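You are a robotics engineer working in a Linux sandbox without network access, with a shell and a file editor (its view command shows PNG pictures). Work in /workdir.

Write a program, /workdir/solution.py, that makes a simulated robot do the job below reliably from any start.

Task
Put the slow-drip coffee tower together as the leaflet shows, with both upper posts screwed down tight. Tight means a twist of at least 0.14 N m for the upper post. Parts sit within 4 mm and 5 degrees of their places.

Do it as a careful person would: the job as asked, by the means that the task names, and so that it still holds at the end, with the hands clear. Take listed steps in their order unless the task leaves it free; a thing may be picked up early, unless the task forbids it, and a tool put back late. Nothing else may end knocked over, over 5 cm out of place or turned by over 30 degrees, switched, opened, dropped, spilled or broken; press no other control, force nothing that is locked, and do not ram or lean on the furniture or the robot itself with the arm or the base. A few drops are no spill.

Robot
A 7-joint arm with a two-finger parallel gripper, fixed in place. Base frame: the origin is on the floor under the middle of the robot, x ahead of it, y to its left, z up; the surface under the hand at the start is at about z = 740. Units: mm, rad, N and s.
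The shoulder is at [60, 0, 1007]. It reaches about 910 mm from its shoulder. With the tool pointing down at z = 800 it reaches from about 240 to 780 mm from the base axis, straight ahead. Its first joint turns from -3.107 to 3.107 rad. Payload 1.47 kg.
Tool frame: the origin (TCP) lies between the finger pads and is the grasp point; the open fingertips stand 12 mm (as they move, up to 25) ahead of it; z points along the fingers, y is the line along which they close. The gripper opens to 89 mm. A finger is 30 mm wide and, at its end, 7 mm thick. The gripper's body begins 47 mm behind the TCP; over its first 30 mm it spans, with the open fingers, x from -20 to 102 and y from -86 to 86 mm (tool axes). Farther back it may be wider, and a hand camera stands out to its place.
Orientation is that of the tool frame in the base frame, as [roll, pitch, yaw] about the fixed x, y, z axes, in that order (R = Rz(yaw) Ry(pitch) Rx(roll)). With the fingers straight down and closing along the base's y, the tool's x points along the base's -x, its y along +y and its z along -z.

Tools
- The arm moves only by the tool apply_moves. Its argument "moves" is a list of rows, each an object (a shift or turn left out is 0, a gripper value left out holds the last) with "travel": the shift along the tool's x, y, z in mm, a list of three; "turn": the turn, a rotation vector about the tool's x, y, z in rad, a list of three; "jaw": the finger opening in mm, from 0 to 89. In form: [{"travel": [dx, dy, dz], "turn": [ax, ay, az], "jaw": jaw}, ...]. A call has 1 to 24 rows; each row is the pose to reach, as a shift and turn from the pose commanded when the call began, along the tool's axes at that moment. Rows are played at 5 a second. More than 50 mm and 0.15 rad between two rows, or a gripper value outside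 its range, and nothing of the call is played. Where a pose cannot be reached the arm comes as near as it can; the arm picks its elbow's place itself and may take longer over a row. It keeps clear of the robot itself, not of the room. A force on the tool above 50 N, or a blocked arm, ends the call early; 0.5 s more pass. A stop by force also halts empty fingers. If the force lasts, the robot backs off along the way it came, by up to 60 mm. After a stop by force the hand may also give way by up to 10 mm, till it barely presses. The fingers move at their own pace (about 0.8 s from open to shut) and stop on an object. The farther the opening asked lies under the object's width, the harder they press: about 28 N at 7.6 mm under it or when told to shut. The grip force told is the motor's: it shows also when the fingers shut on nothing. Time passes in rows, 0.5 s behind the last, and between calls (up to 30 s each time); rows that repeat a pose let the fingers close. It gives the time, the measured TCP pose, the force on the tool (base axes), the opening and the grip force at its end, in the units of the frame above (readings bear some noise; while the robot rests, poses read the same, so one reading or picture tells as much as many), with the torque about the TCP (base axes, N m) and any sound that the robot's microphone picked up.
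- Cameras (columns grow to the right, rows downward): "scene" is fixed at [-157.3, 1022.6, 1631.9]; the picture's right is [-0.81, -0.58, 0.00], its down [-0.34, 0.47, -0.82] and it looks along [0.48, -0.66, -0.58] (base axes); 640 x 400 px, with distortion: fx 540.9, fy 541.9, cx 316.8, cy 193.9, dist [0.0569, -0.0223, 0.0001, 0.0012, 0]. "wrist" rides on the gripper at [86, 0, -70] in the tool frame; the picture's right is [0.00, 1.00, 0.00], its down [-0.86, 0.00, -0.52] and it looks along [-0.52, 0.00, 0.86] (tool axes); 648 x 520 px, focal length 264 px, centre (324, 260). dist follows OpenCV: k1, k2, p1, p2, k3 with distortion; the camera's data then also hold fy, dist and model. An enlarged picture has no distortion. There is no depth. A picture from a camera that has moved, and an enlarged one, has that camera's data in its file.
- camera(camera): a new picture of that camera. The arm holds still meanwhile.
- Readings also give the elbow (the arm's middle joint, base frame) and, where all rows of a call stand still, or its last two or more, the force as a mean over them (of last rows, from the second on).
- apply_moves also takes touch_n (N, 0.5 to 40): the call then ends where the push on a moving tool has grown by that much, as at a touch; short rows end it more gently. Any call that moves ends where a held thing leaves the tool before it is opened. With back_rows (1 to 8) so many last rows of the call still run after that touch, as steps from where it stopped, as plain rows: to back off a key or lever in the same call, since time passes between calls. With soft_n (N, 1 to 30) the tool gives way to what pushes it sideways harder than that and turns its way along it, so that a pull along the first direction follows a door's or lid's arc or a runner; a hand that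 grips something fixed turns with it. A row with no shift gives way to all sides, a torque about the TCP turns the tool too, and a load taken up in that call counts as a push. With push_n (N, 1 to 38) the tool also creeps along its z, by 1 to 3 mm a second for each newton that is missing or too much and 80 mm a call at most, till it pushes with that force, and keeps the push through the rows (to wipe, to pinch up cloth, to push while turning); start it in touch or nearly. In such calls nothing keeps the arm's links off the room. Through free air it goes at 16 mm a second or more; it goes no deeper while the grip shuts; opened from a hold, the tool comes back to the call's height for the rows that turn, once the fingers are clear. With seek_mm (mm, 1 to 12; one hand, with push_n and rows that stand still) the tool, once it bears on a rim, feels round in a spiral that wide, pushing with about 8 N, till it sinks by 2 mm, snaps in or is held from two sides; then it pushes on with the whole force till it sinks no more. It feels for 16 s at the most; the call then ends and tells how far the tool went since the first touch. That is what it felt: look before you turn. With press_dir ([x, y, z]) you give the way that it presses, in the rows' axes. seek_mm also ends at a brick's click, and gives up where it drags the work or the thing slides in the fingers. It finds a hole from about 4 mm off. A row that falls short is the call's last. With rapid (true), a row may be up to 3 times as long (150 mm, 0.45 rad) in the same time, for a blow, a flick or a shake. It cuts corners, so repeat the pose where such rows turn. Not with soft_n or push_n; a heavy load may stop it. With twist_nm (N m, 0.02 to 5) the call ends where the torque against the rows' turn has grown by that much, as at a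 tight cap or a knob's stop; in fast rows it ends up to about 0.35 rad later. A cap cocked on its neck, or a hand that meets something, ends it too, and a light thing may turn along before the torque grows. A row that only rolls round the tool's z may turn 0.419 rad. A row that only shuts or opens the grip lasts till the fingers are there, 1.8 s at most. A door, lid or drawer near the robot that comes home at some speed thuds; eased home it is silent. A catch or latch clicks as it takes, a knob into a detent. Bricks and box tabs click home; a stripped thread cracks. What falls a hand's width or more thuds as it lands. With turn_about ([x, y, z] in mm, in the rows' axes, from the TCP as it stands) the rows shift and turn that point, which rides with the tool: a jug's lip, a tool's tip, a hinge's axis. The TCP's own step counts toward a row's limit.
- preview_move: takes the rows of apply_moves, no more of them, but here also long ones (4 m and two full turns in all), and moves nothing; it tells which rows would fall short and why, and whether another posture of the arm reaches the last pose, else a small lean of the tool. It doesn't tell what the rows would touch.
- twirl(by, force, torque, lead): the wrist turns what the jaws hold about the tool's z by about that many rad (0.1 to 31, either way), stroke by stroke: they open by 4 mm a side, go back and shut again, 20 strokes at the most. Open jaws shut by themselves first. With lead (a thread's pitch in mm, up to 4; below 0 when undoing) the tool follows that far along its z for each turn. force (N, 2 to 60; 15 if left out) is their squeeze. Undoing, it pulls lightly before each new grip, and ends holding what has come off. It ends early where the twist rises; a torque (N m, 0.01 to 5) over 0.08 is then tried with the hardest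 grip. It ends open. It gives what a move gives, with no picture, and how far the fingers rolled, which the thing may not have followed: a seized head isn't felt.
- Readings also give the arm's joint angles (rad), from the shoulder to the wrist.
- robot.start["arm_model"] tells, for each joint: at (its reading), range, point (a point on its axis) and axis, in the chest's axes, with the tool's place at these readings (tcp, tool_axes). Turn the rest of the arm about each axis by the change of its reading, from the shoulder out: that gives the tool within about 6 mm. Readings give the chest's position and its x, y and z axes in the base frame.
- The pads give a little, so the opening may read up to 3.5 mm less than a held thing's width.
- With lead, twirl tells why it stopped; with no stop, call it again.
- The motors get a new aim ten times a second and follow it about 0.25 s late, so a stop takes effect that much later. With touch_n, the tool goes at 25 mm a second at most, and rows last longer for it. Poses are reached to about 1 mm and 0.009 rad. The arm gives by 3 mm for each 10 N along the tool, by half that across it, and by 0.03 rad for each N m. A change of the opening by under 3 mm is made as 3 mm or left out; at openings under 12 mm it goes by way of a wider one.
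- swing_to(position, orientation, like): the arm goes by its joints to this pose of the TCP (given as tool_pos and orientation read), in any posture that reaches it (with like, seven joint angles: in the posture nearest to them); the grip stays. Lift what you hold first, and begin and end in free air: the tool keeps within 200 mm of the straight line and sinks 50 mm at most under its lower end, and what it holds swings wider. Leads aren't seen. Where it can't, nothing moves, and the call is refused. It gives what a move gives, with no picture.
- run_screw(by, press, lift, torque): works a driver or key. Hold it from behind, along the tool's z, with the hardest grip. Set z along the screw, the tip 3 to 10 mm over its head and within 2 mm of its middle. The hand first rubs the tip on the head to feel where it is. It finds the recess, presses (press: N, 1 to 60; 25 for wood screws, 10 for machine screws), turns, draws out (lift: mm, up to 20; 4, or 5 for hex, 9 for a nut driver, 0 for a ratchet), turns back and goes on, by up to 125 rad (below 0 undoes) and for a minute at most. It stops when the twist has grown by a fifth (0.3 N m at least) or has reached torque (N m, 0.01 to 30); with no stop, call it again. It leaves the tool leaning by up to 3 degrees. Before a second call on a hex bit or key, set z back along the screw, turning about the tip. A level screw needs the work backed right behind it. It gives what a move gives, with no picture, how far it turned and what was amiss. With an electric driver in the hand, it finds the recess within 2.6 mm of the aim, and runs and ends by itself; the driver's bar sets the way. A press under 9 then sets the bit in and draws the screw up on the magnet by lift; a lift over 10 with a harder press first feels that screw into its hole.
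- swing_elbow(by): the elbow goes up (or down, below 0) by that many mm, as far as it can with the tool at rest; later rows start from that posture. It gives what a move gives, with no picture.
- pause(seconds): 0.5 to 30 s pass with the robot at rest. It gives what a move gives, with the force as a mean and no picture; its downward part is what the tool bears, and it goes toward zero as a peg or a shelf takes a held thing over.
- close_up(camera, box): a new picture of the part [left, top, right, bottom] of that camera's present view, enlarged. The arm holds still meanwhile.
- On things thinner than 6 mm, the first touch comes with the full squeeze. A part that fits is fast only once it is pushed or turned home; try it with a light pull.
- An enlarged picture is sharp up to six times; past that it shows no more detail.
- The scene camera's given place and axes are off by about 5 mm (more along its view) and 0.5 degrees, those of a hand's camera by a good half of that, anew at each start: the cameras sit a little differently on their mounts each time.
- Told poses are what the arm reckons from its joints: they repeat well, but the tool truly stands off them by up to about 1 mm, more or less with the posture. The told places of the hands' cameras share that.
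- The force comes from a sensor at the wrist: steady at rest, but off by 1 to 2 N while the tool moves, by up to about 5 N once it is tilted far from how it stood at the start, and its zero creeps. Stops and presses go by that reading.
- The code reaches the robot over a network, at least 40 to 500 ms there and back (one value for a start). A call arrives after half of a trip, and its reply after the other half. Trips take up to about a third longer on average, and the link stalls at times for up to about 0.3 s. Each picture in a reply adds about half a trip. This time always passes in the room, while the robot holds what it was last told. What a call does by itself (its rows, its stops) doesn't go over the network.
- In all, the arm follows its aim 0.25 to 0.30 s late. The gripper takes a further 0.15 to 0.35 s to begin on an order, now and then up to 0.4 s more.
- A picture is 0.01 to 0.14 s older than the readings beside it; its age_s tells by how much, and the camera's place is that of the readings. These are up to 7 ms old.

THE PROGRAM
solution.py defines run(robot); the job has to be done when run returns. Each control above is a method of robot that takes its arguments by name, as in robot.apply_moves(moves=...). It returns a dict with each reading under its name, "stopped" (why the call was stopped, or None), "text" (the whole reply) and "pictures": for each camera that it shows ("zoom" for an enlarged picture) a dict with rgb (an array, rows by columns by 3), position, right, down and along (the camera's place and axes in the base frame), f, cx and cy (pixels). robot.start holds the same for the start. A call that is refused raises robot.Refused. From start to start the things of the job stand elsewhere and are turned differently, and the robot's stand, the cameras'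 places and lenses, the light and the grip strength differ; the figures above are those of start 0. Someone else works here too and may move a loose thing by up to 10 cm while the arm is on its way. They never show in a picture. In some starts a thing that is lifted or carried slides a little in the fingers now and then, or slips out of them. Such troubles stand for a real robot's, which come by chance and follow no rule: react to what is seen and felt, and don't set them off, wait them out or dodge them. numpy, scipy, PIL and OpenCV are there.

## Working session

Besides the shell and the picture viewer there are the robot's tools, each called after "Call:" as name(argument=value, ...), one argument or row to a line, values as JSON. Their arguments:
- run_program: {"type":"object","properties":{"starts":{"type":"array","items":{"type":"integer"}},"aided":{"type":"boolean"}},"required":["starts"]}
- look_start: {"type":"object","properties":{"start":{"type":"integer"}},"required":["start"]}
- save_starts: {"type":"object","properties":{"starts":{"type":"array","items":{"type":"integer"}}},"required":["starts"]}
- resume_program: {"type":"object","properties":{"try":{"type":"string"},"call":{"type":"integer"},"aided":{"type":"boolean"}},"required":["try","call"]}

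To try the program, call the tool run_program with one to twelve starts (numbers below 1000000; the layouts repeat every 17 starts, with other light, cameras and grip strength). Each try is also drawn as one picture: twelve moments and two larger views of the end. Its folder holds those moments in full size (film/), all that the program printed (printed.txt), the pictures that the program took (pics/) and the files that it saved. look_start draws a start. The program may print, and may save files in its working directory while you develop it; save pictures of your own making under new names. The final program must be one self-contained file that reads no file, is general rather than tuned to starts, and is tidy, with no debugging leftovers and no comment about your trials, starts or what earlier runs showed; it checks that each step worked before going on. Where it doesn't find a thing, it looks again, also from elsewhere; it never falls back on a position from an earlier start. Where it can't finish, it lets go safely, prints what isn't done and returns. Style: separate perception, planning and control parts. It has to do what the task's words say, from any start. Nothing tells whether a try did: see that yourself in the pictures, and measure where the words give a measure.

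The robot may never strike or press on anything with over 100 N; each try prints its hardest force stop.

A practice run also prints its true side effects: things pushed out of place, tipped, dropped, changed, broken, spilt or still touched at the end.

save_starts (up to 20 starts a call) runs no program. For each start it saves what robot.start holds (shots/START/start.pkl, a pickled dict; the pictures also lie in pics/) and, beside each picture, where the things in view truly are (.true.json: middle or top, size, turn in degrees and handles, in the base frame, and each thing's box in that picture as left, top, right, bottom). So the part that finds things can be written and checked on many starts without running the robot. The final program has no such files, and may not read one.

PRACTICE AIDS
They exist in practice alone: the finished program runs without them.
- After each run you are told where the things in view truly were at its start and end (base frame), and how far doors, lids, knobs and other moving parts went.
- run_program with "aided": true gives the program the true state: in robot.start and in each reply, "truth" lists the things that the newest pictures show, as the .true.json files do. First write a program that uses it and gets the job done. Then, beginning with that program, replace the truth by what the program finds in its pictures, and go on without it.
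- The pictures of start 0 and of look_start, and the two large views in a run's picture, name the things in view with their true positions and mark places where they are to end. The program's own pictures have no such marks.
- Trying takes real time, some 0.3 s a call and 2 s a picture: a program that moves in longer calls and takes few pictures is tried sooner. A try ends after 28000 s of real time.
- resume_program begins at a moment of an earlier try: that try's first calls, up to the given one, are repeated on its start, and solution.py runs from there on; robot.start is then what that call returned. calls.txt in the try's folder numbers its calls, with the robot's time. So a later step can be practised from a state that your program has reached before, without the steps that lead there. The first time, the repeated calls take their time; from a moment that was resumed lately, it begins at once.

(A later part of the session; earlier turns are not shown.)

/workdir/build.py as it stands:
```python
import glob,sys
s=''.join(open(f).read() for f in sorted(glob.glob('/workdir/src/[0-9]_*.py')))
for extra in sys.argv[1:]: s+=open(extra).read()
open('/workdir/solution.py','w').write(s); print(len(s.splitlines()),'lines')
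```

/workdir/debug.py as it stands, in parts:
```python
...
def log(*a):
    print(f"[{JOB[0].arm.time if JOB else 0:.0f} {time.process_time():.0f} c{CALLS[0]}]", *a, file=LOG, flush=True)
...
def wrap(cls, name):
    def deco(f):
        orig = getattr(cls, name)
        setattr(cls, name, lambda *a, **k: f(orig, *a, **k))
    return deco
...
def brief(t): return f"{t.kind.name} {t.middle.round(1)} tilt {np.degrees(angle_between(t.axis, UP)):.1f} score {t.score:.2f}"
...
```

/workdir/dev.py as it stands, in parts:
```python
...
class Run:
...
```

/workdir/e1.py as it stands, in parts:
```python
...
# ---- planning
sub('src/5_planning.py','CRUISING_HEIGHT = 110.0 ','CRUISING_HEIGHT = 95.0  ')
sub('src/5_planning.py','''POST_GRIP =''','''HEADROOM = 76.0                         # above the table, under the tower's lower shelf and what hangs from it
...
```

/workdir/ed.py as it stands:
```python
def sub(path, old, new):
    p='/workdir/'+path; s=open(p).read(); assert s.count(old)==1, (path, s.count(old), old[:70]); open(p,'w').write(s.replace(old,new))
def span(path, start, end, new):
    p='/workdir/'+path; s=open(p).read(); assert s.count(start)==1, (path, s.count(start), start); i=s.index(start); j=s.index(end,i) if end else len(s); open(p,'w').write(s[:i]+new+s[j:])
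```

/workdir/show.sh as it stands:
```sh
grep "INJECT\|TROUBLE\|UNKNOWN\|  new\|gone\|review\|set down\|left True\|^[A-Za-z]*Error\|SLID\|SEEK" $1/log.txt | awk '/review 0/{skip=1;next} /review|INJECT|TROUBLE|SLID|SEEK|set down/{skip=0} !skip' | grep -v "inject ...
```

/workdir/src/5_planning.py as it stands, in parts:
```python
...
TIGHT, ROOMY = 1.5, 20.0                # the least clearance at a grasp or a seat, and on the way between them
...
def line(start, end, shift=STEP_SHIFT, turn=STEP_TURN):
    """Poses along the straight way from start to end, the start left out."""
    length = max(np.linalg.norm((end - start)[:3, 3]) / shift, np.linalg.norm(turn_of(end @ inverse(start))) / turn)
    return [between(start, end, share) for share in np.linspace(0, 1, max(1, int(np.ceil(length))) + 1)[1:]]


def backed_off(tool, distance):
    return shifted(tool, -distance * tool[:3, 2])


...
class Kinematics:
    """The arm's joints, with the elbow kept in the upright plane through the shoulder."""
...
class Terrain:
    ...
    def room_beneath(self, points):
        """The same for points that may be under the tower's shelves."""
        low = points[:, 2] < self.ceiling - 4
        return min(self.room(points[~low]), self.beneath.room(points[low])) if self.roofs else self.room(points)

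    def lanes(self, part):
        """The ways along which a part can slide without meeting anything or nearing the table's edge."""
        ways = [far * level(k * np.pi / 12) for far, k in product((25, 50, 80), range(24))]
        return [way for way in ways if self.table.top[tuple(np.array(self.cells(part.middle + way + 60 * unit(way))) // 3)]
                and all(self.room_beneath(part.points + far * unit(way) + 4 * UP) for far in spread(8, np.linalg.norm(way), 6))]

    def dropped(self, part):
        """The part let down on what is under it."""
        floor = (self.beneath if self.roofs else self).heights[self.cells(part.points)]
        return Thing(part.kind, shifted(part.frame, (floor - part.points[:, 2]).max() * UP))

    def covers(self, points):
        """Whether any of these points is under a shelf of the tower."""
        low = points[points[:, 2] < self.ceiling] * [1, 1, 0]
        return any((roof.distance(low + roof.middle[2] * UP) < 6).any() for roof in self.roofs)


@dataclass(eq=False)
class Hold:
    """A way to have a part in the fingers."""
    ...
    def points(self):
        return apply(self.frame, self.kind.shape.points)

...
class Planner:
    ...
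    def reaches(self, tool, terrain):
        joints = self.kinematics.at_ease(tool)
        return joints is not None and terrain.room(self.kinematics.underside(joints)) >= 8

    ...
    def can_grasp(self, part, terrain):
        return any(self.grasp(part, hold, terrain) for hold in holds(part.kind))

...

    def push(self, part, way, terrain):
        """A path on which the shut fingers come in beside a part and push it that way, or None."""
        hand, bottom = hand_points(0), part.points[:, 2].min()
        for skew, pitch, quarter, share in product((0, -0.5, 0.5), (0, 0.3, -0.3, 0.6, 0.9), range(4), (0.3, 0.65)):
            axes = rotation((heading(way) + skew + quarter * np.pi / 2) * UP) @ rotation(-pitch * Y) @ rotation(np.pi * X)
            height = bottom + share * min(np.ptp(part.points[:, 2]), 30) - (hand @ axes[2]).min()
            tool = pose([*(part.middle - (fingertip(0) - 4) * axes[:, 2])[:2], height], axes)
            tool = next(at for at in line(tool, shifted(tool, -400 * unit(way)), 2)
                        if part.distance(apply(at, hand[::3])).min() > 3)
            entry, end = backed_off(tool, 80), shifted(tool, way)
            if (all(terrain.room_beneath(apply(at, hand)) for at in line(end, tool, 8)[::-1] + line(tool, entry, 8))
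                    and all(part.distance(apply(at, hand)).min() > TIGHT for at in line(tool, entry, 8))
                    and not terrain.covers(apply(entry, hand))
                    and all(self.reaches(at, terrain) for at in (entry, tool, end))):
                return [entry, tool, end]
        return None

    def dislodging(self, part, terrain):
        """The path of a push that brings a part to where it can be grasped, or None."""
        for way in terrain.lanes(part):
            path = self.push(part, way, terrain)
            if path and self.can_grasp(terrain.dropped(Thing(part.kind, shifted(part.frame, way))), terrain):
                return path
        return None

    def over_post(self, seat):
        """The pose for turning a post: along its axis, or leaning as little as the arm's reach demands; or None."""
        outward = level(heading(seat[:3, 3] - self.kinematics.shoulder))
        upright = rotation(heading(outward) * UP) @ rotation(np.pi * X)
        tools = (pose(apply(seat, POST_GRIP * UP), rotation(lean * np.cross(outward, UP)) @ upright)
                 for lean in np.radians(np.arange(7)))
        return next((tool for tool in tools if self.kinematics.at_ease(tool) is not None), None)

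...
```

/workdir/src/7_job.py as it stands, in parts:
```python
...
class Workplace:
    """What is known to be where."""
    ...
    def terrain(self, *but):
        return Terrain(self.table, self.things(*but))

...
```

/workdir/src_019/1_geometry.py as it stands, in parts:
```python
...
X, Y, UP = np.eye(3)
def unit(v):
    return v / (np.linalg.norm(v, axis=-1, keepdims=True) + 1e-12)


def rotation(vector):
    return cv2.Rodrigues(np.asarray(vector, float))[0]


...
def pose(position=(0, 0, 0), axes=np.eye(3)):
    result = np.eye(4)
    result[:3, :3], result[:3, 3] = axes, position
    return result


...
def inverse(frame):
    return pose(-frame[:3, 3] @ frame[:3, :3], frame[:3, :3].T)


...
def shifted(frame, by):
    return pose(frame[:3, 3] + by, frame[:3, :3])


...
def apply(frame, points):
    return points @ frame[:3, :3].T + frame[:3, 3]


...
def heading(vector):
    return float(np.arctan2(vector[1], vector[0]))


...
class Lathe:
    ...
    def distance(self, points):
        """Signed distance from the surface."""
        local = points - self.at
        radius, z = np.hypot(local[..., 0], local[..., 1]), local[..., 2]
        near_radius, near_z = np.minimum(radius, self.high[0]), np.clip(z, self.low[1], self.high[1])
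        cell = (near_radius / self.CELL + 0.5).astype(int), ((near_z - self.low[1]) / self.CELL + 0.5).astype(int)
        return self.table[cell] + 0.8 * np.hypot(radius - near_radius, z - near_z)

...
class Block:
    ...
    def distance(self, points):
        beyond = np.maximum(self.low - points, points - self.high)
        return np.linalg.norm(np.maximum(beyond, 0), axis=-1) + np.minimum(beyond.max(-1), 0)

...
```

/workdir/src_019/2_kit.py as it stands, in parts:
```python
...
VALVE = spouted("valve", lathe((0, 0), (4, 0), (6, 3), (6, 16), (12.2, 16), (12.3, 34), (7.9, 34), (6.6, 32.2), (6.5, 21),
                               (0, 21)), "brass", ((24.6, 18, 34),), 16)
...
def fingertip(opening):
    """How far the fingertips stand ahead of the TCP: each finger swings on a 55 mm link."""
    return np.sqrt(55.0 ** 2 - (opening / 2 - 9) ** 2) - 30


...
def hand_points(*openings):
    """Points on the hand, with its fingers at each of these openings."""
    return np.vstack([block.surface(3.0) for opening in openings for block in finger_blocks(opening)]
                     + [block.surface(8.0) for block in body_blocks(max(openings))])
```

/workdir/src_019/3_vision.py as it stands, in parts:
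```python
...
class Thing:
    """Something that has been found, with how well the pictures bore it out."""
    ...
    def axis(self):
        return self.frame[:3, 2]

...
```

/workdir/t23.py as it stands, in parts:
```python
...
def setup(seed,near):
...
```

```bash
cd /workdir && cat > t32.py <<'EOF'
from t23 import *
def why(j,pl,part):
    T=j.terrain(part); c=Counter(); hand,bottom=hand_points(0),part.points[:,2].min()
    print('robot in base frame',apply(inverse(j.base.frame),np.array([60.,0,740])).round())
    for way in T.lanes(part):
        if np.linalg.norm(way)>30: continue
        for skew,pitch,quarter,share in product((0,-0.5,0.5),(0,0.3,-0.3,0.6,0.9),range(4),(0.3,0.65)):
            axes=rotation((heading(way)+skew+quarter*np.pi/2)*UP)@rotation(-pitch*Y)@rotation(np.pi*X)
            height=bottom+share*min(np.ptp(part.points[:,2]),30)-(hand@axes[2]).min()
            tool=pose([*(part.middle-(fingertip(0)-4)*axes[:,2])[:2],height],axes)
            tool=next(at for at in line(tool,shifted(tool,-400*unit(way)),2) if part.distance(apply(at,hand[::3])).min()>3)
            entry,end=backed_off(tool,80),shifted(tool,way)
            c['room' if not T.room_beneath(apply(tool,hand)) else 'path' if not all(T.room_beneath(apply(at,hand)) for at in line(end,tool,8)+line(tool,entry,8)) else 'part' if not all(part.distance(apply(at,hand)).min()>TIGHT for at in line(tool,entry,8)) else 'cover' if T.covers(apply(entry,hand)) else 'reach']+=1
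    print(c)
r=Run('018_start5','trouble21'); pl=Planner(Kinematics(r.start)); j=Workplace(); j.table,j.base,j.boards,j.loose=r.table,r.base,r.boards,r.loose; j.placed=dict(zip(j.steps,r.placed))
for part in [p for p in j.loose if p.kind is VALVE]:
    t0=time.time(); path=pl.dislodging(part,j.terrain(part)); print(apply(inverse(j.base.frame),part.middle),part.axis@j.base.frame[:3,:3],path and ((path[2]-path[1])[:3,3]@j.base.frame[:3,:3],path[0][:3,2]),time.time()-t0)
    if not path: why(j,pl,part)
for s in (133,136):
    name,j,pl,step,part=setup(s,1); j.loose=[p for p in j.loose if p.kind is not step.kind]+[part]; why(j,pl,part)
EOF
timeout 560 python3 t32.py
```

```text
[-95.24 -33.1   25.84] [-0.99 -0.01 -0.16] None 52.51904559135437
robot in base frame [-515. -148.    0.]
Counter({'room': 1676, 'path': 4})
robot in base frame [-529.   95.   -0.]
Counter({'room': 1438, 'path': 2})
robot in base frame [-601.  -67.    1.]
Counter({'room': 1200})
```

```bash
cd /workdir && cat > tmp/e.py <<'EOF'
from ed import *
P='src/5_planning.py'
span(P,'''    def push(self''','''    def over_post''','''    def push(self, part, way, terrain):
        """A path on which the shut fingers come in behind a part and push it that way, or None."""
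        hand = hand_points(0)
        for tool in poses_behind(part, unit(way)):
            entry, end = backed_off(tool, 80), shifted(tool, way)
            if (terrain.room_beneath(apply(tool, hand[::9])) and not terrain.covers(apply(entry, hand))
                    and all(terrain.room_beneath(apply(at, hand)) for at in line(entry, tool, 8) + line(tool, end, 8))
                    and all(part.distance(apply(at, hand)).min() > TIGHT for at in line(entry, tool, 8))
                    and all(self.reaches(at, terrain) for at in (entry, tool, end))):
                return [entry, tool, end]
        return None

    def dislodging(self, part, terrain):
        """The path of a push that brings a part to where it can be grasped, or None."""
        for way in terrain.lanes(part):
            path = self.push(part, way, terrain)
            if path and self.can_grasp(terrain.dropped(Thing(part.kind, shifted(part.frame, way))), terrain):
                return path
        return None

''')
sub(P,'''@dataclass
class Stance:''','''def poses_behind(part, way):
    """Poses of the tool with its shut fingers just behind a part, as seen along a level way; the squarest first."""
    hand, heights = hand_points(0), part.points[:, 2]
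    tips = hand[hand[:, 2] > fingertip(0) - 40][::4]
    backs = -np.arange(0, part.kind.shape.radius + 40, 2)[:, None] * way
    for skew, pitch, quarter in product((0, -0.5, 0.5), (0, 0.3, -0.3, 0.6, 0.9), range(4)):
        axes = rotation((heading(way) + skew + quarter * np.pi / 2) * UP) @ rotation(-pitch * Y) @ rotation(np.pi * X)
        for aside, share in product((0, -8, 8, -16, 16), (0.3, 0.6)):
            spot = part.middle + aside * np.cross(UP, way) - fingertip(0) * axes[:, 2]
            tool = pose([*spot[:2], heights.min() + share * min(np.ptp(heights), 30) - (hand @ axes[2]).min()], axes)
            gaps = part.distance(apply(tool, tips) + backs[:, None]).min(1)
            if gaps.min() < -1 and gaps[-1] > 3:
                yield shifted(tool, backs[np.flatnonzero(gaps <= 3)[-1] + 1])


@dataclass
class Stance:''')
span('t32.py','def why','r=Run(','')
span('t32.py','    if not path: why',None,'')
EOF
PYTHONPATH=. python3 tmp/e.py; (timeout 560 python3 t32.py &  timeout 560 python3 t23.py 1 133 136 100 > /dev/null; wait); cat tmp/t23_1.txt
```

```text
[-95.24 -33.1   25.84] [-0.99 -0.01 -0.16] (array([-24.77,   3.39,  -0.  ]), array([-0.39,  0.68, -0.62])) 11.058807611465454
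133 start4 spreader tilt 120 at [ 36. -41.  24.] r 632: push[ 48. -15.  -0.] z-0.8 self->90 tuck 10 direct c10 tuck 0 43s
136 start6 lid tilt 0 at [-85. -35.  26.] r 560: push[-25.  -1.   0.] z-0.6 direct c8 tuck 30 10s
100 start6 finial tilt 90 at [-63. -69.  10.] r 583: push[ 18. -17.  -0.] z-0.6 self->90 self->30 direct c6 tuck 0 80s
```

```bash
cd /workdir && cat >> debug.py <<'EOF'
@wrap(Job, "nudge")
def _(orig, self, part, path):
    log("  set down NUDGE", brief(part), (path[2] - path[1])[:3, 3], path[1][:3, 2]); return orig(self, part, path)
EOF
python3 build.py debug.py && python3 -c "
import ast;ast.parse(open('solution.py').read())"
```

```text
2195 lines
```

Call:
run_program(
  starts=[102,103,104,105,106,107,108,109,110,111,112,113],
)

```text
start 102: the program ran to its end; ended at 1293 s after 605 calls; force stops 0; side effects: none; picture: runs/020_start102/film.png
truly, at the start (base frame, mm): tower base middle [522.0, 74.0, 793.0], turned -152.0 degrees; drip server middle [369.0, 248.0, 772.0], turned 34.0 degrees; server funnel middle [365.0, 435.0, 759.0], turned -154.0 degrees; grounds cylinder middle [537.0, 350.0, 786.0], turned -90.0 degrees; drip spreader middle [518.0, 515.0, 753.0], turned -4.0 degrees; drip valve middle [444.0, 293.0, 767.0], turned 88.0 degrees; water globe middle [537.0, 265.0, 790.0], turned -90.0 degrees; globe lid middle [467.0, 350.0, 764.0], turned -90.0 degrees; post finial middle [416.0, 524.0, 752.0], turned 2.0 degrees; tower shelf middle [610.0, 350.0, 762.0], turned -90.0 degrees; drip server middle [370.0, -129.0, 772.0], turned 178.0 degrees; server funnel middle [396.0, -221.0, 759.0], turned 73.0 degrees; grounds cylinder middle [497.0, -412.0, 774.0], turned -32.0 degrees; drip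 spreader middle [414.0, -403.0, 753.0], turned -67.0 degrees; drip valve middle [428.0, -83.0, 757.0], turned -33.0 degrees; water globe middle [499.0, -94.0, 766.0], turned 63.0 degrees
truly, at the end (base frame, mm): tower base middle [523.0, 74.0, 793.0], turned -152.0 degrees; drip server middle [563.0, 95.0, 774.0], turned -24.0 degrees; server funnel middle [563.0, 95.0, 799.0], turned 153.0 degrees; grounds cylinder middle [484.0, 53.0, 851.0], turned -117.0 degrees; drip spreader middle [485.0, 53.0, 886.0], turned -10.0 degrees; drip valve middle [444.0, 293.0, 767.0], turned 88.0 degrees; water globe middle [537.0, 265.0, 790.0], turned -90.0 degrees; globe lid middle [467.0, 350.0, 764.0], turned -90.0 degrees; post finial middle [416.0, 524.0, 752.0], turned 2.0 degrees; tower shelf middle [523.0, 74.0, 829.0], turned -152.0 degrees; drip server middle [483.0, 52.0, 774.0], turned -154.0 degrees; server funnel middle [484.0, 52.0, 799.0], turned 111.0 degrees; grounds cylinder middle [564.0, 94.0, 851.0], turned 22.0 degrees; drip spreader middle [414.0, -403.0, 753.0], turned -67.0 degrees; drip valve middle [428.0, -83.0, 757.0], turned -33.0 degrees; water globe middle [499.0, -94.0, 766.0], turned 63.0 degrees
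                                                ^^^^^^^^^^^^^^^^^^^^^^^^^^^^^^^^^^^^^^^
RuntimeError: too many troubles

4 troubles

start 103: the program ran to its end; ended at 1642 s after 754 calls; force stops 0; side effects: none; picture: runs/020_start103/film.png
truly, at the start (base frame, mm): tower base middle [411.0, 455.0, 793.0], turned 42.0 degrees; drip server middle [52.0, 479.0, 762.0], turned -136.0 degrees; server funnel middle [-83.0, 655.0, 749.0], turned 11.0 degrees; grounds cylinder middle [168.0, 663.0, 786.0], turned -45.0 degrees; drip spreader middle [34.0, 590.0, 763.0], turned -3.0 degrees; drip valve middle [144.0, 554.0, 767.0], turned -89.0 degrees; water globe middle [228.0, 602.0, 790.0], turned -45.0 degrees; globe lid middle [-49.0, 576.0, 754.0], turned 124.0 degrees; post finial middle [12.0, 725.0, 749.0], turned -2.0 degrees; tower shelf middle [219.0, 714.0, 762.0], turned -45.0 degrees; drip server middle [433.0, 199.0, 772.0], turned -45.0 degrees; server funnel middle [493.0, 139.0, 759.0], turned -45.0 degrees; grounds cylinder middle [626.0, 39.0, 774.0], turned -77.0 degrees; drip spreader middle [577.0, 93.0, 763.0], turned -128.0 degrees; drip valve middle [402.0, 251.0, 757.0], turned -153.0 degrees; water globe middle [532.0, 298.0, 790.0], turned -45.0 degrees
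truly, at the end (base frame, mm): tower base middle [411.0, 456.0, 793.0], turned 42.0 degrees; drip server middle [445.0, 486.0, 774.0], turned -155.0 degrees; server funnel middle [446.0, 486.0, 799.0], turned -90.0 degrees; grounds cylinder middle [378.0, 427.0, 851.0], turned -81.0 degrees; drip spreader middle [378.0, 426.0, 886.0], turned -45.0 degrees; drip valve middle [444.0, 485.0, 927.0], turned -102.0 degrees; water globe middle [444.0, 485.0, 966.0], turned -67.0 degrees; globe lid middle [445.0, 485.0, 1007.0], turned 101.0 degrees; post finial middle [492.0, 528.0, 938.0], turned -166.0 degrees; tower shelf middle [411.0, 456.0, 922.0], turned -138.0 degrees; drip server middle [378.0, 425.0, 774.0], turned -83.0 degrees; server funnel middle [378.0, 425.0, 799.0], turned -12.0 degrees; grounds cylinder middle [445.0, 484.0, 851.0], turned -29.0 degrees; drip spreader middle [445.0, 484.0, 886.0], turned -93.0 degrees; drip valve middle [378.0, 427.0, 927.0], turned -129.0 degrees; water globe middle [379.0, 426.0, 966.0], turned -20.0 degrees
The tower is complete.
0 troubles

start 104: the program ran to its end; ended at 1553 s after 643 calls; force stops 0; side effects: none; picture: runs/020_start104/film.png
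truly, at the start (base frame, mm): tower base middle [607.0, 177.0, 793.0], turned -27.0 degrees; drip server middle [490.0, 377.0, 772.0], turned -76.0 degrees; server funnel middle [475.0, 461.0, 759.0], turned -157.0 degrees; grounds cylinder middle [637.0, 450.0, 786.0], turned -90.0 degrees; drip spreader middle [594.0, 634.0, 753.0], turned -81.0 degrees; drip valve middle [567.0, 413.0, 767.0], turned -75.0 degrees; water globe middle [637.0, 365.0, 790.0], turned -90.0 degrees; globe lid middle [443.0, 574.0, 755.0], turned 1.0 degrees; post finial middle [554.0, 490.0, 762.0], turned 22.0 degrees; tower shelf middle [710.0, 450.0, 762.0], turned -90.0 degrees; drip server middle [497.0, -65.0, 772.0], turned -90.0 degrees; server funnel middle [497.0, -150.0, 759.0], turned -90.0 degrees; grounds cylinder middle [637.0, -150.0, 786.0], turned -90.0 degrees; drip spreader middle [497.0, -235.0, 763.0], turned -90.0 degrees; drip valve middle [624.0, -87.0, 767.0], turned -81.0 degrees; water globe middle [623.0, 28.0, 774.0], turned 174.0 degrees
truly, at the end (base frame, mm): tower base middle [607.0, 177.0, 793.0], turned -27.0 degrees; drip server middle [567.0, 198.0, 774.0], turned -151.0 degrees; server funnel middle [567.0, 197.0, 799.0], turned 173.0 degrees; grounds cylinder middle [649.0, 158.0, 851.0], turned -135.0 degrees; drip spreader middle [569.0, 198.0, 886.0], turned -112.0 degrees; drip valve middle [568.0, 198.0, 927.0], turned -119.0 degrees; water globe middle [568.0, 198.0, 966.0], turned -105.0 degrees; globe lid middle [569.0, 198.0, 1007.0], turned -28.0 degrees; post finial middle [511.0, 226.0, 938.0], turned 8.0 degrees; tower shelf middle [607.0, 178.0, 829.0], turned 153.0 degrees; drip server middle [648.0, 157.0, 774.0],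 turned -30.0 degrees; server funnel middle [647.0, 157.0, 799.0], turned -60.0 degrees; grounds cylinder middle [568.0, 198.0, 851.0], turned -60.0 degrees; drip spreader middle [649.0, 158.0, 886.0], turned -45.0 degrees; drip valve middle [649.0, 158.0, 927.0], turned -52.0 degrees; water globe middle [649.0, 158.0, 966.0], turned -169.0 degrees
The tower is complete.
0 troubles

start 105: the program ran to its end; ended at 1758 s after 760 calls; force stops 0; side effects: none; picture: runs/020_start105/film.png
truly, at the start (base frame, mm): tower base middle [520.0, 134.0, 793.0], turned 11.0 degrees; drip server middle [341.0, 309.0, 768.0], turned -98.0 degrees; server funnel middle [457.0, 378.0, 759.0], turned 109.0 degrees; grounds cylinder middle [537.0, 400.0, 786.0], turned -90.0 degrees; drip spreader middle [490.0, 507.0, 763.0], turned -165.0 degrees; drip valve middle [312.0, 382.0, 757.0], turned 88.0 degrees; water globe middle [537.0, 315.0, 790.0], turned -90.0 degrees; globe lid middle [335.0, 540.0, 754.0], turned -136.0 degrees; post finial middle [503.0, 574.0, 752.0], turned 102.0 degrees; tower shelf middle [610.0, 400.0, 762.0], turned -90.0 degrees; drip server middle [374.0, -60.0, 770.0], turned 154.0 degrees; server funnel middle [414.0, -373.0, 749.0], turned 156.0 degrees; grounds cylinder middle [403.0, -204.0, 784.0], turned 38.0 degrees; drip spreader middle [450.0, -285.0, 763.0], turned 41.0 degrees; drip valve middle [558.0, -12.0, 757.0], turned -70.0 degrees; water globe middle [537.0, -115.0, 790.0], turned -90.0 degrees
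truly, at the end (base frame, mm): tower base middle [520.0, 134.0, 793.0], turned 11.0 degrees; drip server middle [565.0, 142.0, 774.0], turned -56.0 degrees; server funnel middle [476.0, 125.0, 799.0], turned 159.0 degrees; grounds cylinder middle [477.0, 127.0, 851.0], turned -111.0 degrees; drip spreader middle [477.0, 127.0, 886.0], turned 161.0 degrees; drip valve middle [565.0, 143.0, 927.0], turned 47.0 degrees; water globe middle [537.0, 315.0, 790.0], turned -90.0 degrees; globe lid middle [335.0, 540.0, 754.0], turned -136.0 degrees; post finial middle [415.0, 114.0, 938.0], turned -150.0 degrees; tower shelf middle [521.0, 134.0, 829.0], turned -169.0 degrees; drip server middle [476.0, 125.0, 774.0], turned -96.0 degrees; server funnel middle [565.0, 141.0, 799.0], turned 75.0 degrees; grounds cylinder middle [566.0, 143.0, 851.0], turned 109.0 degrees; drip spreader middle [566.0, 144.0, 886.0], turned 83.0 degrees; drip valve middle [476.0, 126.0, 927.0], turned 72.0 degrees; water globe middle [537.0, -115.0, 790.0], turned -90.0 degrees
Not done: finial, globe, globe, lid, lid
1 troubles

start 106: the program ran to its end; ended at 1543 s after 641 calls; force stops 0; side effects: none; picture: runs/020_start106/film.png
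truly, at the start (base frame, mm): tower base middle [487.0, 326.0, 793.0], turned -132.0 degrees; drip server middle [136.0, 384.0, 762.0], turned -177.0 degrees; server funnel middle [65.0, 463.0, 749.0], turned 163.0 degrees; grounds cylinder middle [244.0, 585.0, 786.0], turned -47.0 degrees; drip spreader middle [59.0, 651.0, 753.0], turned -135.0 degrees; drip valve middle [6.0, 506.0, 757.0], turned 62.0 degrees; water globe middle [303.0, 523.0, 790.0], turned -47.0 degrees; globe lid middle [197.0, 516.0, 764.0], turned 135.0 degrees; post finial middle [96.0, 550.0, 762.0], turned 25.0 degrees; tower shelf middle [298.0, 635.0, 762.0], turned -47.0 degrees; drip server middle [470.0, 149.0, 772.0], turned 165.0 degrees; server funnel middle [595.0, 37.0, 759.0], turned -139.0 degrees; grounds cylinder middle [663.0, 168.0, 786.0], turned -45.0 degrees; drip spreader middle [763.0, 68.0, 759.0], turned 152.0 degrees; drip valve middle [587.0, 161.0, 767.0], turned 57.0 degrees; water globe middle [602.0, 228.0, 790.0], turned -45.0 degrees
truly, at the end (base frame, mm): tower base middle [487.0, 327.0, 793.0], turned -132.0 degrees; drip server middle [518.0, 360.0, 774.0], turned 153.0 degrees; server funnel middle [517.0, 359.0, 799.0], turned 149.0 degrees; grounds cylinder middle [519.0, 359.0, 851.0], turned -120.0 degrees; drip spreader middle [519.0, 360.0, 886.0], turned -59.0 degrees; drip valve middle [518.0, 361.0, 927.0], turned 18.0 degrees; water globe middle [519.0, 361.0, 966.0], turned -65.0 degrees; globe lid middle [519.0, 362.0, 1007.0], turned 101.0 degrees; post finial middle [561.0, 406.0, 938.0], turned -33.0 degrees; tower shelf middle [488.0, 326.0, 922.0], turned -133.0 degrees; drip server middle [457.0, 294.0, 774.0], turned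 179.0 degrees; server funnel middle [457.0, 294.0, 799.0], turned -109.0 degrees; grounds cylinder middle [458.0, 293.0, 851.0], turned -15.0 degrees; drip spreader middle [458.0, 294.0, 886.0], turned 47.0 degrees; drip valve middle [458.0, 294.0, 927.0], turned 60.0 degrees; water globe middle [458.0, 295.0, 966.0], turned -34.0 degrees
The tower is complete.
0 troubles

start 107: the program ran to its end; ended at 2104 s after 973 calls; force stops 0; side effects: none; picture: runs/020_start107/film.png
truly, at the start (base frame, mm): tower base middle [377.0, 433.0, 793.0], turned 38.0 degrees; drip server middle [13.0, 501.0, 762.0], turned -142.0 degrees; server funnel middle [92.0, 449.0, 749.0], turned 77.0 degrees; grounds cylinder middle [170.0, 671.0, 786.0], turned -42.0 degrees; drip spreader middle [0.0, 690.0, 760.0], turned 159.0 degrees; drip valve middle [147.0, 609.0, 767.0], turned -4.0 degrees; water globe middle [233.0, 614.0, 790.0], turned -42.0 degrees; globe lid middle [-43.0, 578.0, 754.0], turned -153.0 degrees; post finial middle [104.0, 664.0, 762.0], turned 140.0 degrees; tower shelf middle [218.0, 725.0, 762.0], turned -42.0 degrees; drip server middle [433.0, 200.0, 772.0], turned -45.0 degrees; server funnel middle [493.0, 139.0, 759.0], turned -45.0 degrees; grounds cylinder middle [752.0, 171.0, 774.0], turned 136.0 degrees; drip spreader middle [573.0, 55.0, 763.0], turned -30.0 degrees; drip valve middle [426.0, 279.0, 757.0], turned 5.0 degrees; water globe middle [456.0, 338.0, 766.0], turned 49.0 degrees
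truly, at the end (base frame, mm): tower base middle [377.0, 433.0, 793.0], turned 38.0 degrees; drip server middle [343.0, 405.0, 774.0], turned 179.0 degrees; server funnel middle [92.0, 449.0, 749.0], turned 77.0 degrees; grounds cylinder middle [170.0, 671.0, 786.0], turned -42.0 degrees; drip spreader middle [0.0, 690.0, 760.0], turned 159.0 degrees; drip valve middle [147.0, 609.0, 767.0], turned -4.0 degrees; water globe middle [233.0, 614.0, 790.0], turned -42.0 degrees; globe lid middle [-43.0, 578.0, 754.0], turned -153.0 degrees; post finial middle [104.0, 664.0, 762.0], turned 140.0 degrees; tower shelf middle [218.0, 725.0, 762.0], turned -42.0 degrees; drip server middle [433.0, 200.0, 772.0], turned -45.0 degrees; server funnel middle [493.0, 139.0, 759.0], turned -45.0 degrees; grounds cylinder middle [752.0, 171.0, 774.0], turned 136.0 degrees; drip spreader middle [573.0, 55.0, 763.0], turned -30.0 degrees; drip valve middle [426.0, 279.0, 757.0], turned 5.0 degrees; water globe middle [456.0, 338.0, 766.0], turned 49.0 degrees
                                                ^^^^^^^^^^^^^^^^^^^^^^^^^^^^^^^^^^^^^^^
RuntimeError: too many troubles

6 troubles

start 108: the program ran to its end; ended at 1709 s after 794 calls; force stops 0; side effects: none; picture: runs/020_start108/film.png
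truly, at the start (base frame, mm): tower base middle [455.0, 458.0, 793.0], turned 43.0 degrees; drip server middle [199.0, 503.0, 772.0], turned -45.0 degrees; server funnel middle [139.0, 564.0, 759.0], turned -45.0 degrees; grounds cylinder middle [238.0, 663.0, 786.0], turned -45.0 degrees; drip spreader middle [120.0, 647.0, 763.0], turned -146.0 degrees; drip valve middle [130.0, 465.0, 757.0], turned -96.0 degrees; water globe middle [396.0, 520.0, 766.0], turned -171.0 degrees; globe lid middle [189.0, 613.0, 764.0], turned -45.0 degrees; post finial middle [25.0, 664.0, 752.0], turned -65.0 degrees; tower shelf middle [290.0, 714.0, 762.0], turned -45.0 degrees; drip server middle [503.0, 199.0, 772.0], turned -45.0 degrees; server funnel middle [643.0, 92.0, 759.0], turned 16.0 degrees; grounds cylinder middle [663.0, 238.0, 786.0], turned -45.0 degrees; drip spreader middle [735.0, 65.0, 753.0], turned 33.0 degrees; drip valve middle [469.0, 265.0, 757.0], turned -22.0 degrees; water globe middle [602.0, 298.0, 790.0], turned -45.0 degrees
truly, at the end (base frame, mm): tower base middle [456.0, 458.0, 793.0], turned 42.0 degrees; drip server middle [424.0, 429.0, 774.0], turned -90.0 degrees; server funnel middle [423.0, 429.0, 799.0], turned -67.0 degrees; grounds cylinder middle [424.0, 429.0, 851.0], turned -72.0 degrees; drip spreader middle [425.0, 429.0, 886.0], turned 43.0 degrees; drip valve middle [488.0, 489.0, 927.0], turned -111.0 degrees; water globe middle [423.0, 428.0, 966.0], turned 51.0 degrees; globe lid middle [424.0, 428.0, 1007.0], turned -71.0 degrees; post finial middle [376.0, 386.0, 938.0], turned -100.0 degrees; tower shelf middle [457.0, 459.0, 829.0], turned -137.0 degrees; drip server middle [489.0, 489.0, 774.0], turned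 39.0 degrees; server funnel middle [489.0, 489.0, 799.0], turned 58.0 degrees; grounds cylinder middle [490.0, 490.0, 851.0], turned 26.0 degrees; drip spreader middle [490.0, 490.0, 886.0], turned -61.0 degrees; drip valve middle [423.0, 428.0, 927.0], turned -3.0 degrees; water globe middle [488.0, 489.0, 966.0], turned -32.0 degrees
The tower is complete.
5 troubles

start 109: the program ran to its end; ended at 1786 s after 871 calls; force stops 0; side effects: none; picture: runs/020_start109/film.png
truly, at the start (base frame, mm): tower base middle [452.0, 143.0, 793.0], turned -28.0 degrees; drip server middle [291.0, 319.0, 768.0], turned -133.0 degrees; server funnel middle [400.0, 393.0, 759.0], turned 55.0 degrees; grounds cylinder middle [487.0, 400.0, 786.0], turned -90.0 degrees; drip spreader middle [412.0, 539.0, 760.0], turned 161.0 degrees; drip valve middle [417.0, 315.0, 769.0], turned -90.0 degrees; water globe middle [487.0, 315.0, 790.0], turned -90.0 degrees; globe lid middle [278.0, 453.0, 754.0], turned -112.0 degrees; post finial middle [357.0, 573.0, 752.0], turned -79.0 degrees; tower shelf middle [560.0, 400.0, 762.0], turned -90.0 degrees; drip server middle [316.0, -58.0, 769.0], turned -37.0 degrees; server funnel middle [347.0, -200.0, 759.0], turned -90.0 degrees; grounds cylinder middle [421.0, -170.0, 771.0], turned 76.0 degrees; drip spreader middle [351.0, -329.0, 763.0], turned 91.0 degrees; drip valve middle [391.0, -123.0, 762.0], turned 60.0 degrees; water globe middle [400.0, -78.0, 784.0], turned 100.0 degrees
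truly, at the end (base frame, mm): tower base middle [453.0, 143.0, 793.0], turned -28.0 degrees; drip server middle [414.0, 164.0, 774.0], turned -125.0 degrees; server funnel middle [494.0, 122.0, 799.0], turned 28.0 degrees; grounds cylinder middle [494.0, 122.0, 851.0], turned -130.0 degrees; drip valve middle [494.0, 123.0, 927.0], turned -120.0 degrees; water globe middle [494.0, 123.0, 966.0], turned -104.0 degrees; globe lid middle [494.0, 123.0, 1007.0], turned -96.0 degrees; post finial middle [358.0, 194.0, 938.0], turned -74.0 degrees; tower shelf middle [453.0, 143.0, 829.0], turned 152.0 degrees; drip server middle [493.0, 122.0, 774.0], turned 110.0 degrees; server funnel middle [414.0, 164.0, 799.0], turned -27.0 degrees; grounds cylinder middle [413.0, 165.0, 851.0], turned 4.0 degrees; drip valve middle [414.0, 166.0, 927.0], turned -34.0 degrees; water globe middle [414.0, 166.0, 966.0], turned 138.0 degrees; globe lid middle [415.0, 167.0, 1007.0], turned -129.0 degrees; post finial middle [548.0, 92.0, 938.0], turned 129.0 degrees
Not done: spreader
5 troubles

start 110: the program ran to its end; ended at 1584 s after 653 calls; force stops 0; side effects: none; picture: runs/020_start110/film.png
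truly, at the start (base frame, mm): tower base middle [460.0, 407.0, 793.0], turned -105.0 degrees; drip server middle [179.0, 496.0, 772.0], turned 138.0 degrees; server funnel middle [27.0, 521.0, 750.0], turned 3.0 degrees; grounds cylinder middle [203.0, 627.0, 786.0], turned -45.0 degrees; drip spreader middle [39.0, 614.0, 763.0], turned 45.0 degrees; drip valve middle [94.0, 450.0, 757.0], turned 65.0 degrees; water globe middle [263.0, 567.0, 790.0], turned -45.0 degrees; globe lid middle [153.0, 578.0, 764.0], turned -45.0 degrees; post finial middle [46.0, 706.0, 752.0], turned 83.0 degrees; tower shelf middle [254.0, 679.0, 762.0], turned -45.0 degrees; drip server middle [468.0, 164.0, 772.0], turned -45.0 degrees; server funnel middle [528.0, 104.0, 759.0], turned -45.0 degrees; grounds cylinder middle [719.0, 53.0, 774.0], turned 94.0 degrees; drip spreader middle [607.0, 52.0, 763.0], turned 111.0 degrees; drip valve middle [518.0, 214.0, 769.0], turned -45.0 degrees; water globe middle [567.0, 263.0, 790.0], turned -45.0 degrees
truly, at the end (base frame, mm): tower base middle [460.0, 407.0, 793.0], turned -105.0 degrees; drip server middle [472.0, 451.0, 774.0], turned 145.0 degrees; server funnel middle [471.0, 451.0, 799.0], turned 1.0 degrees; grounds cylinder middle [449.0, 364.0, 851.0], turned -74.0 degrees; drip spreader middle [471.0, 451.0, 886.0], turned 2.0 degrees; drip valve middle [472.0, 452.0, 927.0], turned 28.0 degrees; water globe middle [471.0, 452.0, 966.0], turned -75.0 degrees; globe lid middle [472.0, 453.0, 1007.0], turned -75.0 degrees; post finial middle [487.0, 512.0, 938.0], turned 119.0 degrees; tower shelf middle [460.0, 408.0, 922.0], turned -105.0 degrees; drip server middle [449.0, 364.0, 774.0], turned -72.0 degrees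; server funnel middle [449.0, 363.0, 799.0], turned -15.0 degrees; grounds cylinder middle [472.0, 452.0, 851.0], turned 153.0 degrees; drip spreader middle [449.0, 364.0, 886.0], turned 155.0 degrees; drip valve middle [449.0, 364.0, 927.0], turned -29.0 degrees; water globe middle [450.0, 364.0, 966.0], turned -38.0 degrees
The tower is complete.
1 troubles

start 111: the program ran to its end; ended at 1448 s after 653 calls; force stops 0; side effects: none; picture: runs/020_start111/film.png
truly, at the start (base frame, mm): tower base middle [305.0, 388.0, 793.0], turned -127.0 degrees; drip server middle [93.0, 468.0, 772.0], turned -45.0 degrees; server funnel middle [-71.0, 519.0, 749.0], turned 124.0 degrees; grounds cylinder middle [132.0, 627.0, 786.0], turned -45.0 degrees; drip spreader middle [52.0, 774.0, 753.0], turned 144.0 degrees; drip valve middle [41.0, 419.0, 757.0], turned 143.0 degrees; water globe middle [192.0, 567.0, 790.0], turned -45.0 degrees; globe lid middle [-90.0, 608.0, 759.0], turned -95.0 degrees; post finial middle [-9.0, 620.0, 762.0], turned -46.0 degrees; tower shelf middle [184.0, 679.0, 762.0], turned -45.0 degrees; drip server middle [347.0, 142.0, 769.0], turned 86.0 degrees; server funnel middle [457.0, 104.0, 759.0], turned -45.0 degrees; grounds cylinder middle [634.0, 35.0, 774.0], turned 140.0 degrees; drip spreader middle [518.0, 44.0, 763.0], turned -45.0 degrees; drip valve middle [445.0, 187.0, 767.0], turned -36.0 degrees; water globe middle [446.0, 311.0, 767.0], turned 52.0 degrees
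truly, at the end (base frame, mm): tower base middle [304.0, 385.0, 793.0], turned -126.0 degrees; drip server middle [279.0, 349.0, 774.0], turned -75.0 degrees; server funnel middle [332.0, 421.0, 799.0], turned 104.0 degrees; grounds cylinder middle [277.0, 349.0, 851.0], turned -72.0 degrees; drip spreader middle [330.0, 422.0, 886.0], turned 100.0 degrees; drip valve middle [332.0, 422.0, 927.0], turned 155.0 degrees; water globe middle [332.0, 422.0, 966.0], turned -65.0 degrees; globe lid middle [333.0, 423.0, 1007.0], turned -171.0 degrees; post finial middle [368.0, 472.0, 938.0], turned -86.0 degrees; tower shelf middle [304.0, 385.0, 829.0], turned -126.0 degrees; drip server middle [332.0, 421.0, 774.0], turned -99.0 degrees; server funnel middle [279.0, 349.0, 799.0], turned -2.0 degrees; grounds cylinder middle [331.0, 422.0, 851.0], turned -137.0 degrees; drip spreader middle [279.0, 350.0, 886.0], turned 14.0 degrees; drip valve middle [279.0, 350.0, 927.0], turned -9.0 degrees; water globe middle [279.0, 350.0, 966.0], turned -24.0 degrees
The tower is complete.
0 troubles

start 112: the program ran to its end; ended at 1581 s after 744 calls; force stops 0; side effects: none; picture: runs/020_start112/film.png
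truly, at the start (base frame, mm): tower base middle [456.0, 415.0, 793.0], turned -131.0 degrees; drip server middle [200.0, 436.0, 770.0], turned 140.0 degrees; server funnel middle [109.0, 491.0, 749.0], turned 41.0 degrees; grounds cylinder middle [273.0, 627.0, 786.0], turned -45.0 degrees; drip spreader middle [57.0, 622.0, 753.0], turned 70.0 degrees; drip valve middle [284.0, 518.0, 769.0], turned -45.0 degrees; water globe middle [334.0, 567.0, 790.0], turned -45.0 degrees; globe lid middle [224.0, 578.0, 764.0], turned -45.0 degrees; post finial middle [191.0, 618.0, 762.0], turned 97.0 degrees; tower shelf middle [325.0, 679.0, 762.0], turned -45.0 degrees; drip server middle [521.0, 159.0, 772.0], turned -127.0 degrees; server funnel middle [599.0, 106.0, 759.0], turned -54.0 degrees; grounds cylinder middle [835.0, 44.0, 762.0], turned -142.0 degrees; drip spreader middle [790.0, 62.0, 753.0], turned 110.0 degrees; drip valve middle [469.0, 255.0, 757.0], turned -74.0 degrees; water globe middle [661.0, 175.0, 777.0], turned -152.0 degrees
truly, at the end (base frame, mm): tower base middle [456.0, 415.0, 793.0], turned -131.0 degrees; drip server middle [426.0, 380.0, 774.0], turned 133.0 degrees; server funnel middle [485.0, 449.0, 799.0], turned 23.0 degrees; grounds cylinder middle [428.0, 383.0, 851.0], turned -88.0 degrees; drip spreader middle [429.0, 384.0, 886.0], turned 44.0 degrees; drip valve middle [486.0, 450.0, 927.0], turned -59.0 degrees; water globe middle [427.0, 382.0, 966.0], turned -67.0 degrees; globe lid middle [426.0, 383.0, 1007.0], turned -67.0 degrees; post finial middle [387.0, 333.0, 938.0], turned 71.0 degrees; tower shelf middle [457.0, 416.0, 829.0], turned -131.0 degrees; drip server middle [485.0, 450.0, 774.0], turned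 -130.0 degrees; server funnel middle [427.0, 381.0, 799.0], turned -27.0 degrees; grounds cylinder middle [486.0, 450.0, 851.0], turned 77.0 degrees; drip spreader middle [487.0, 451.0, 886.0], turned -179.0 degrees; drip valve middle [427.0, 382.0, 927.0], turned -45.0 degrees; water globe middle [485.0, 450.0, 966.0], turned -50.0 degrees
The tower is complete.
0 troubles

start 113: the program ran to its end; ended at 1535 s after 679 calls; force stops 0; side effects: none; picture: runs/020_start113/film.png
truly, at the start (base frame, mm): tower base middle [470.0, 111.0, 793.0], turned -94.0 degrees; drip server middle [347.0, 315.0, 772.0], turned -90.0 degrees; server funnel middle [280.0, 438.0, 749.0], turned -72.0 degrees; grounds cylinder middle [487.0, 400.0, 786.0], turned -90.0 degrees; drip spreader middle [442.0, 548.0, 753.0], turned 100.0 degrees; drip valve middle [364.0, 372.0, 767.0], turned 92.0 degrees; water globe middle [487.0, 315.0, 790.0], turned -90.0 degrees; globe lid middle [417.0, 400.0, 764.0], turned -90.0 degrees; post finial middle [372.0, 505.0, 762.0], turned -107.0 degrees; tower shelf middle [560.0, 400.0, 762.0], turned -90.0 degrees; drip server middle [347.0, -115.0, 772.0], turned -90.0 degrees; server funnel middle [458.0, -371.0, 749.0], turned 161.0 degrees; grounds cylinder middle [516.0, -139.0, 774.0], turned 3.0 degrees; drip spreader middle [389.0, -271.0, 763.0], turned 68.0 degrees; drip valve middle [497.0, -91.0, 767.0], turned -24.0 degrees; water globe middle [358.0, -18.0, 774.0], turned -61.0 degrees
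truly, at the end (base frame, mm): tower base middle [469.0, 110.0, 793.0], turned -94.0 degrees; drip server middle [474.0, 155.0, 774.0], turned -92.0 degrees; server funnel middle [467.0, 65.0, 799.0], turned -42.0 degrees; grounds cylinder middle [474.0, 156.0, 851.0], turned -94.0 degrees; drip spreader middle [474.0, 155.0, 886.0], turned 97.0 degrees; drip valve middle [474.0, 155.0, 927.0], turned 71.0 degrees; water globe middle [474.0, 155.0, 966.0], turned -152.0 degrees; globe lid middle [475.0, 155.0, 1007.0], turned -110.0 degrees; post finial middle [477.0, 218.0, 938.0], turned -131.0 degrees; tower shelf middle [470.0, 110.0, 829.0], turned -94.0 degrees; drip server middle [466.0, 64.0, 774.0], turned -14.0 degrees; server funnel middle [474.0, 155.0, 799.0], turned 83.0 degrees; grounds cylinder middle [467.0, 65.0, 851.0], turned -78.0 degrees; drip spreader middle [467.0, 65.0, 886.0], turned 124.0 degrees; drip valve middle [467.0, 64.0, 927.0], turned 33.0 degrees; water globe middle [467.0, 65.0, 966.0], turned -37.0 degrees
The tower is complete.
0 troubles
```

```bash
cd /workdir; for s in 102 105 107 108 109; do echo "== $s"; bash show.sh runs/020_start$s | head -24; done
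```

```text
== 102
[336] review 1 views 24-55 missing ['spreader']
[414] new spreader [701.8 402.6 756.7] tilt 45.6 score 0.45
[1126] TROUBLE no spreader can be reached [484.2 53.3 944.6] 23.7
[1150] TROUBLE no spreader can be reached [459. 194.3 987.7] 23.7
[1219] TROUBLE no spreader can be reached [ 308.3 471.6 1049.5] 23.7
[1293] TROUBLE no spreader can be reached [ 307.7 470.8 1050. ] 23.7
 if len(TROUBLES) > MAXT[0] or (len(TROUBLES) > 3 and len(set(TROUBLES[-4:])) == 1 and "slipped" not in TROUBL
RuntimeError: too many troubles
== 105
[915] SLID 109 d [0.38 0.35 4.03] [-0. 0.1 -0.1] score 0.76
[945] TROUBLE a valve is not where it was [557.5 -13.1 818.9] 35.9
[964] new valve [480. 11.4 751.9] tilt 64.9 score 0.49
[964] gone valve [558.3 -13.2 757.3] tilt 0.0 score 0.68
[1184] set down [549.2 -3.5 750.34] [-0.02 1. 0. ]
[1277] set down [553.7 -3.5 750.34] [-0.02 1. 0. ]
[1361] set down [549.2 -3.5 750.34] [-0.02 1. 0. ]
[1452] set down [549.2 -3.5 750.34] [-0.02 1. 0. ]
[1540] set down [549.2 -3.5 750.34] [-0.02 1. 0. ]
[1628] set down [549.2 -3.5 750.34] [-0.02 1. 0. ]
[1716] set down [549.2 -3.5 750.34] [-0.02 1. 0. ]
== 107
[352] review 1 views 24-55 missing ['cylinder', 'server']
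[440] review 2 views 56-67 missing ['server']
[440] new cylinder [316.2 131.3 779.6] tilt 123.5 score 0.41
[506] TROUBLE no server is to be found [341.7 404. 838.9] 65.5
[529] new server [434. 196.8 775.2] tilt 153.8 score 0.41
[570] TROUBLE a server is not where it was [464.6 151. 819.8] 65.5
[589] review 6 views 81-84 missing ['cylinder']
[589] new server [206.9 509.8 776.7] tilt 153.9 score 0.49
[589] gone cylinder [316.2 131.3 779.6] tilt 123.5 score 0.41
[589] gone server [434. 196.8 775.2] tilt 153.8 score 0.41
[675] review 7 views 85-96 missing ['cylinder', 'server']
[675] gone server [206.9 509.8 776.7] tilt 153.9 score 0.49
[872] review 8 views 97-128 missing ['cylinder', 'server']
[960] review 9 views 129-140 missing ['cylinder', 'server']
[960] TROUBLE no server is to be found [ -82.7 556.2 1037.8] 65.5
[1058] review 11 views 141-152 missing ['cylinder', 'server']
[1253] review 12 views 153-184 missing ['cylinder', 'server']
[1342] review 13 views 185-196 missing ['cylinder', 'server']
[1342] TROUBLE no server is to be found [ -82.4 556.1 1038.3] 65.5
[1439] review 15 views 197-208 missing ['cylinder', 'server']
[1629] review 16 views 209-240 missing ['cylinder', 'server']
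[1718] review 17 views 241-252 missing ['cylinder', 'server']
[1718] TROUBLE no server is to be found [ -82.3 556.3 1038.7] 65.5
[1816] review 19 views 253-264 missing ['cylinder', 'server']
== 108
[411] SLID 64 d [-0.47 -0.28 2.54] [ 0.1 -0.3 0. ] score 0.67
[757] TROUBLE a post is not screwed down [502.2 493.4 924.1] 35.5
[948] SLID 95 d [-1.01 0. 3.65] [ 0. -0.4 0. ] score 0.76
[987] TROUBLE a move was stopped (stopped in row 4: the held thing left the tool; the commanded pose is now th
[1018] new spreader [ 45.1 697.2 753.1] tilt 0.0 score 0.63
[1141] SLID 122 d [-0.25 0.29 6.06] [-0. -0.1 -0.2] score 0.77
[1271] TROUBLE a finial is not where it was [ 32.5 630.9 797.5] 32.0
[1307] new finial [-27.2 612. 752.5] tilt 0.0 score 0.79
[1307] gone finial [ 24.4 663.6 752.3] tilt 0.0 score 0.66
[1330] TROUBLE a finial could not be lifted [-27.5 611.9 832.1] 32.0
[1365] TROUBLE a move was stopped (stopped in row 16: the arm was blocked (arm near the robot's body); the com
== 109
[319] TROUBLE a funnel is not where it was [ 346.8 -199.7 810.5] 68.3
[337] new funnel [ 407.3 -273.5 759.6] tilt 0.0 score 0.86
[337] gone funnel [ 346.9 -199.8 759.6] tilt 0.0 score 0.83
[974] TROUBLE a spreader could not be lifted [610.7 461.4 808.5] 47.6
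[1001] new spreader [413.8 540.6 763.3] tilt 23.6 score 0.40
[1001] gone spreader [646.9 461.2 761.3] tilt 41.8 score 0.41
[1144] SLID 129 d [-1.43 0.61 2.23] [ 0. 0.8 -0. ] score 0.77
[1203] set down [ 486.04 -200.3 755.9 ] [ 0. -0. 1.]
[1580] left True spreader 45.0 there 0.43 d [ 1.15 -0.2 0.23] [-10.4 7.7 0. ] score 0.57
[1580] TROUBLE no spreader can be reached [ 504.6 29.3 1104.3] 26.9
[1609] new spreader [413. 165.9 886.2] tilt 0.0 score 0.00
[1609] gone spreader [414. 165.9 886.9] tilt 0.0 score 0.74
[1629] left True spreader 45.0 there 0.45 d [ 0.66 -0.12 0.27] [-12.2 5.9 0. ] score 0.58
[1629] TROUBLE no spreader can be reached [ 504.3 29.6 1104.5] 26.9
[1690] TROUBLE the hand met something on its way down [ 378.1 149.9 1019.2] 26.9
[1757] new spreader [413. 165.5 886.1] tilt 0.0 score 0.00
[1757] gone spreader [414. 165.5 887. ] tilt 0.0 score 0.69
[1779] left True spreader 45.0 there 0.45 d [ 0.86 -0.12 0.14] [-11.7 6.8 0. ] score 0.57
```

```bash
cd /workdir && cat t25.py; python3 t25.py 320 020_start107:before0:433,200,772:60 020_start107:before0:752,171,774:60 020_start102:before0:414,-403,753:40 020_start109:before0:412,539,760:40
```

```text
from dev import *
# t25.py size run:dump:x,y,z[:radius] : crops of the dump's views round a point
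size=int(sys.argv[1]); ims=[]
for a in sys.argv[2:]:
    d,name,p,*m=a.split(':'); r=Run(d,name); p=np.array(eval(p),float); rad=float(m[0]) if m else 80; vs=[r.view(n) for n in r.views]
    vs=sorted(vs,key=lambda v:np.linalg.norm(v.aim-p)-1e4*v.shows(p[None])[0])[:4]
    for v in vs:
        c=v.project(p); w=rad*v.focal/v.depth(p); ims.append(cv2.resize(cv2.getRectSubPix(v.rgb[...,::-1].copy(),(int(2*w),)*2,tuple(map(float,c))),(size,size),interpolation=cv2.INTER_CUBIC))
cv2.imwrite('tmp/a.png',np.vstack([np.hstack(ims[i:i+4]) for i in range(0,len(ims),4)]))
```

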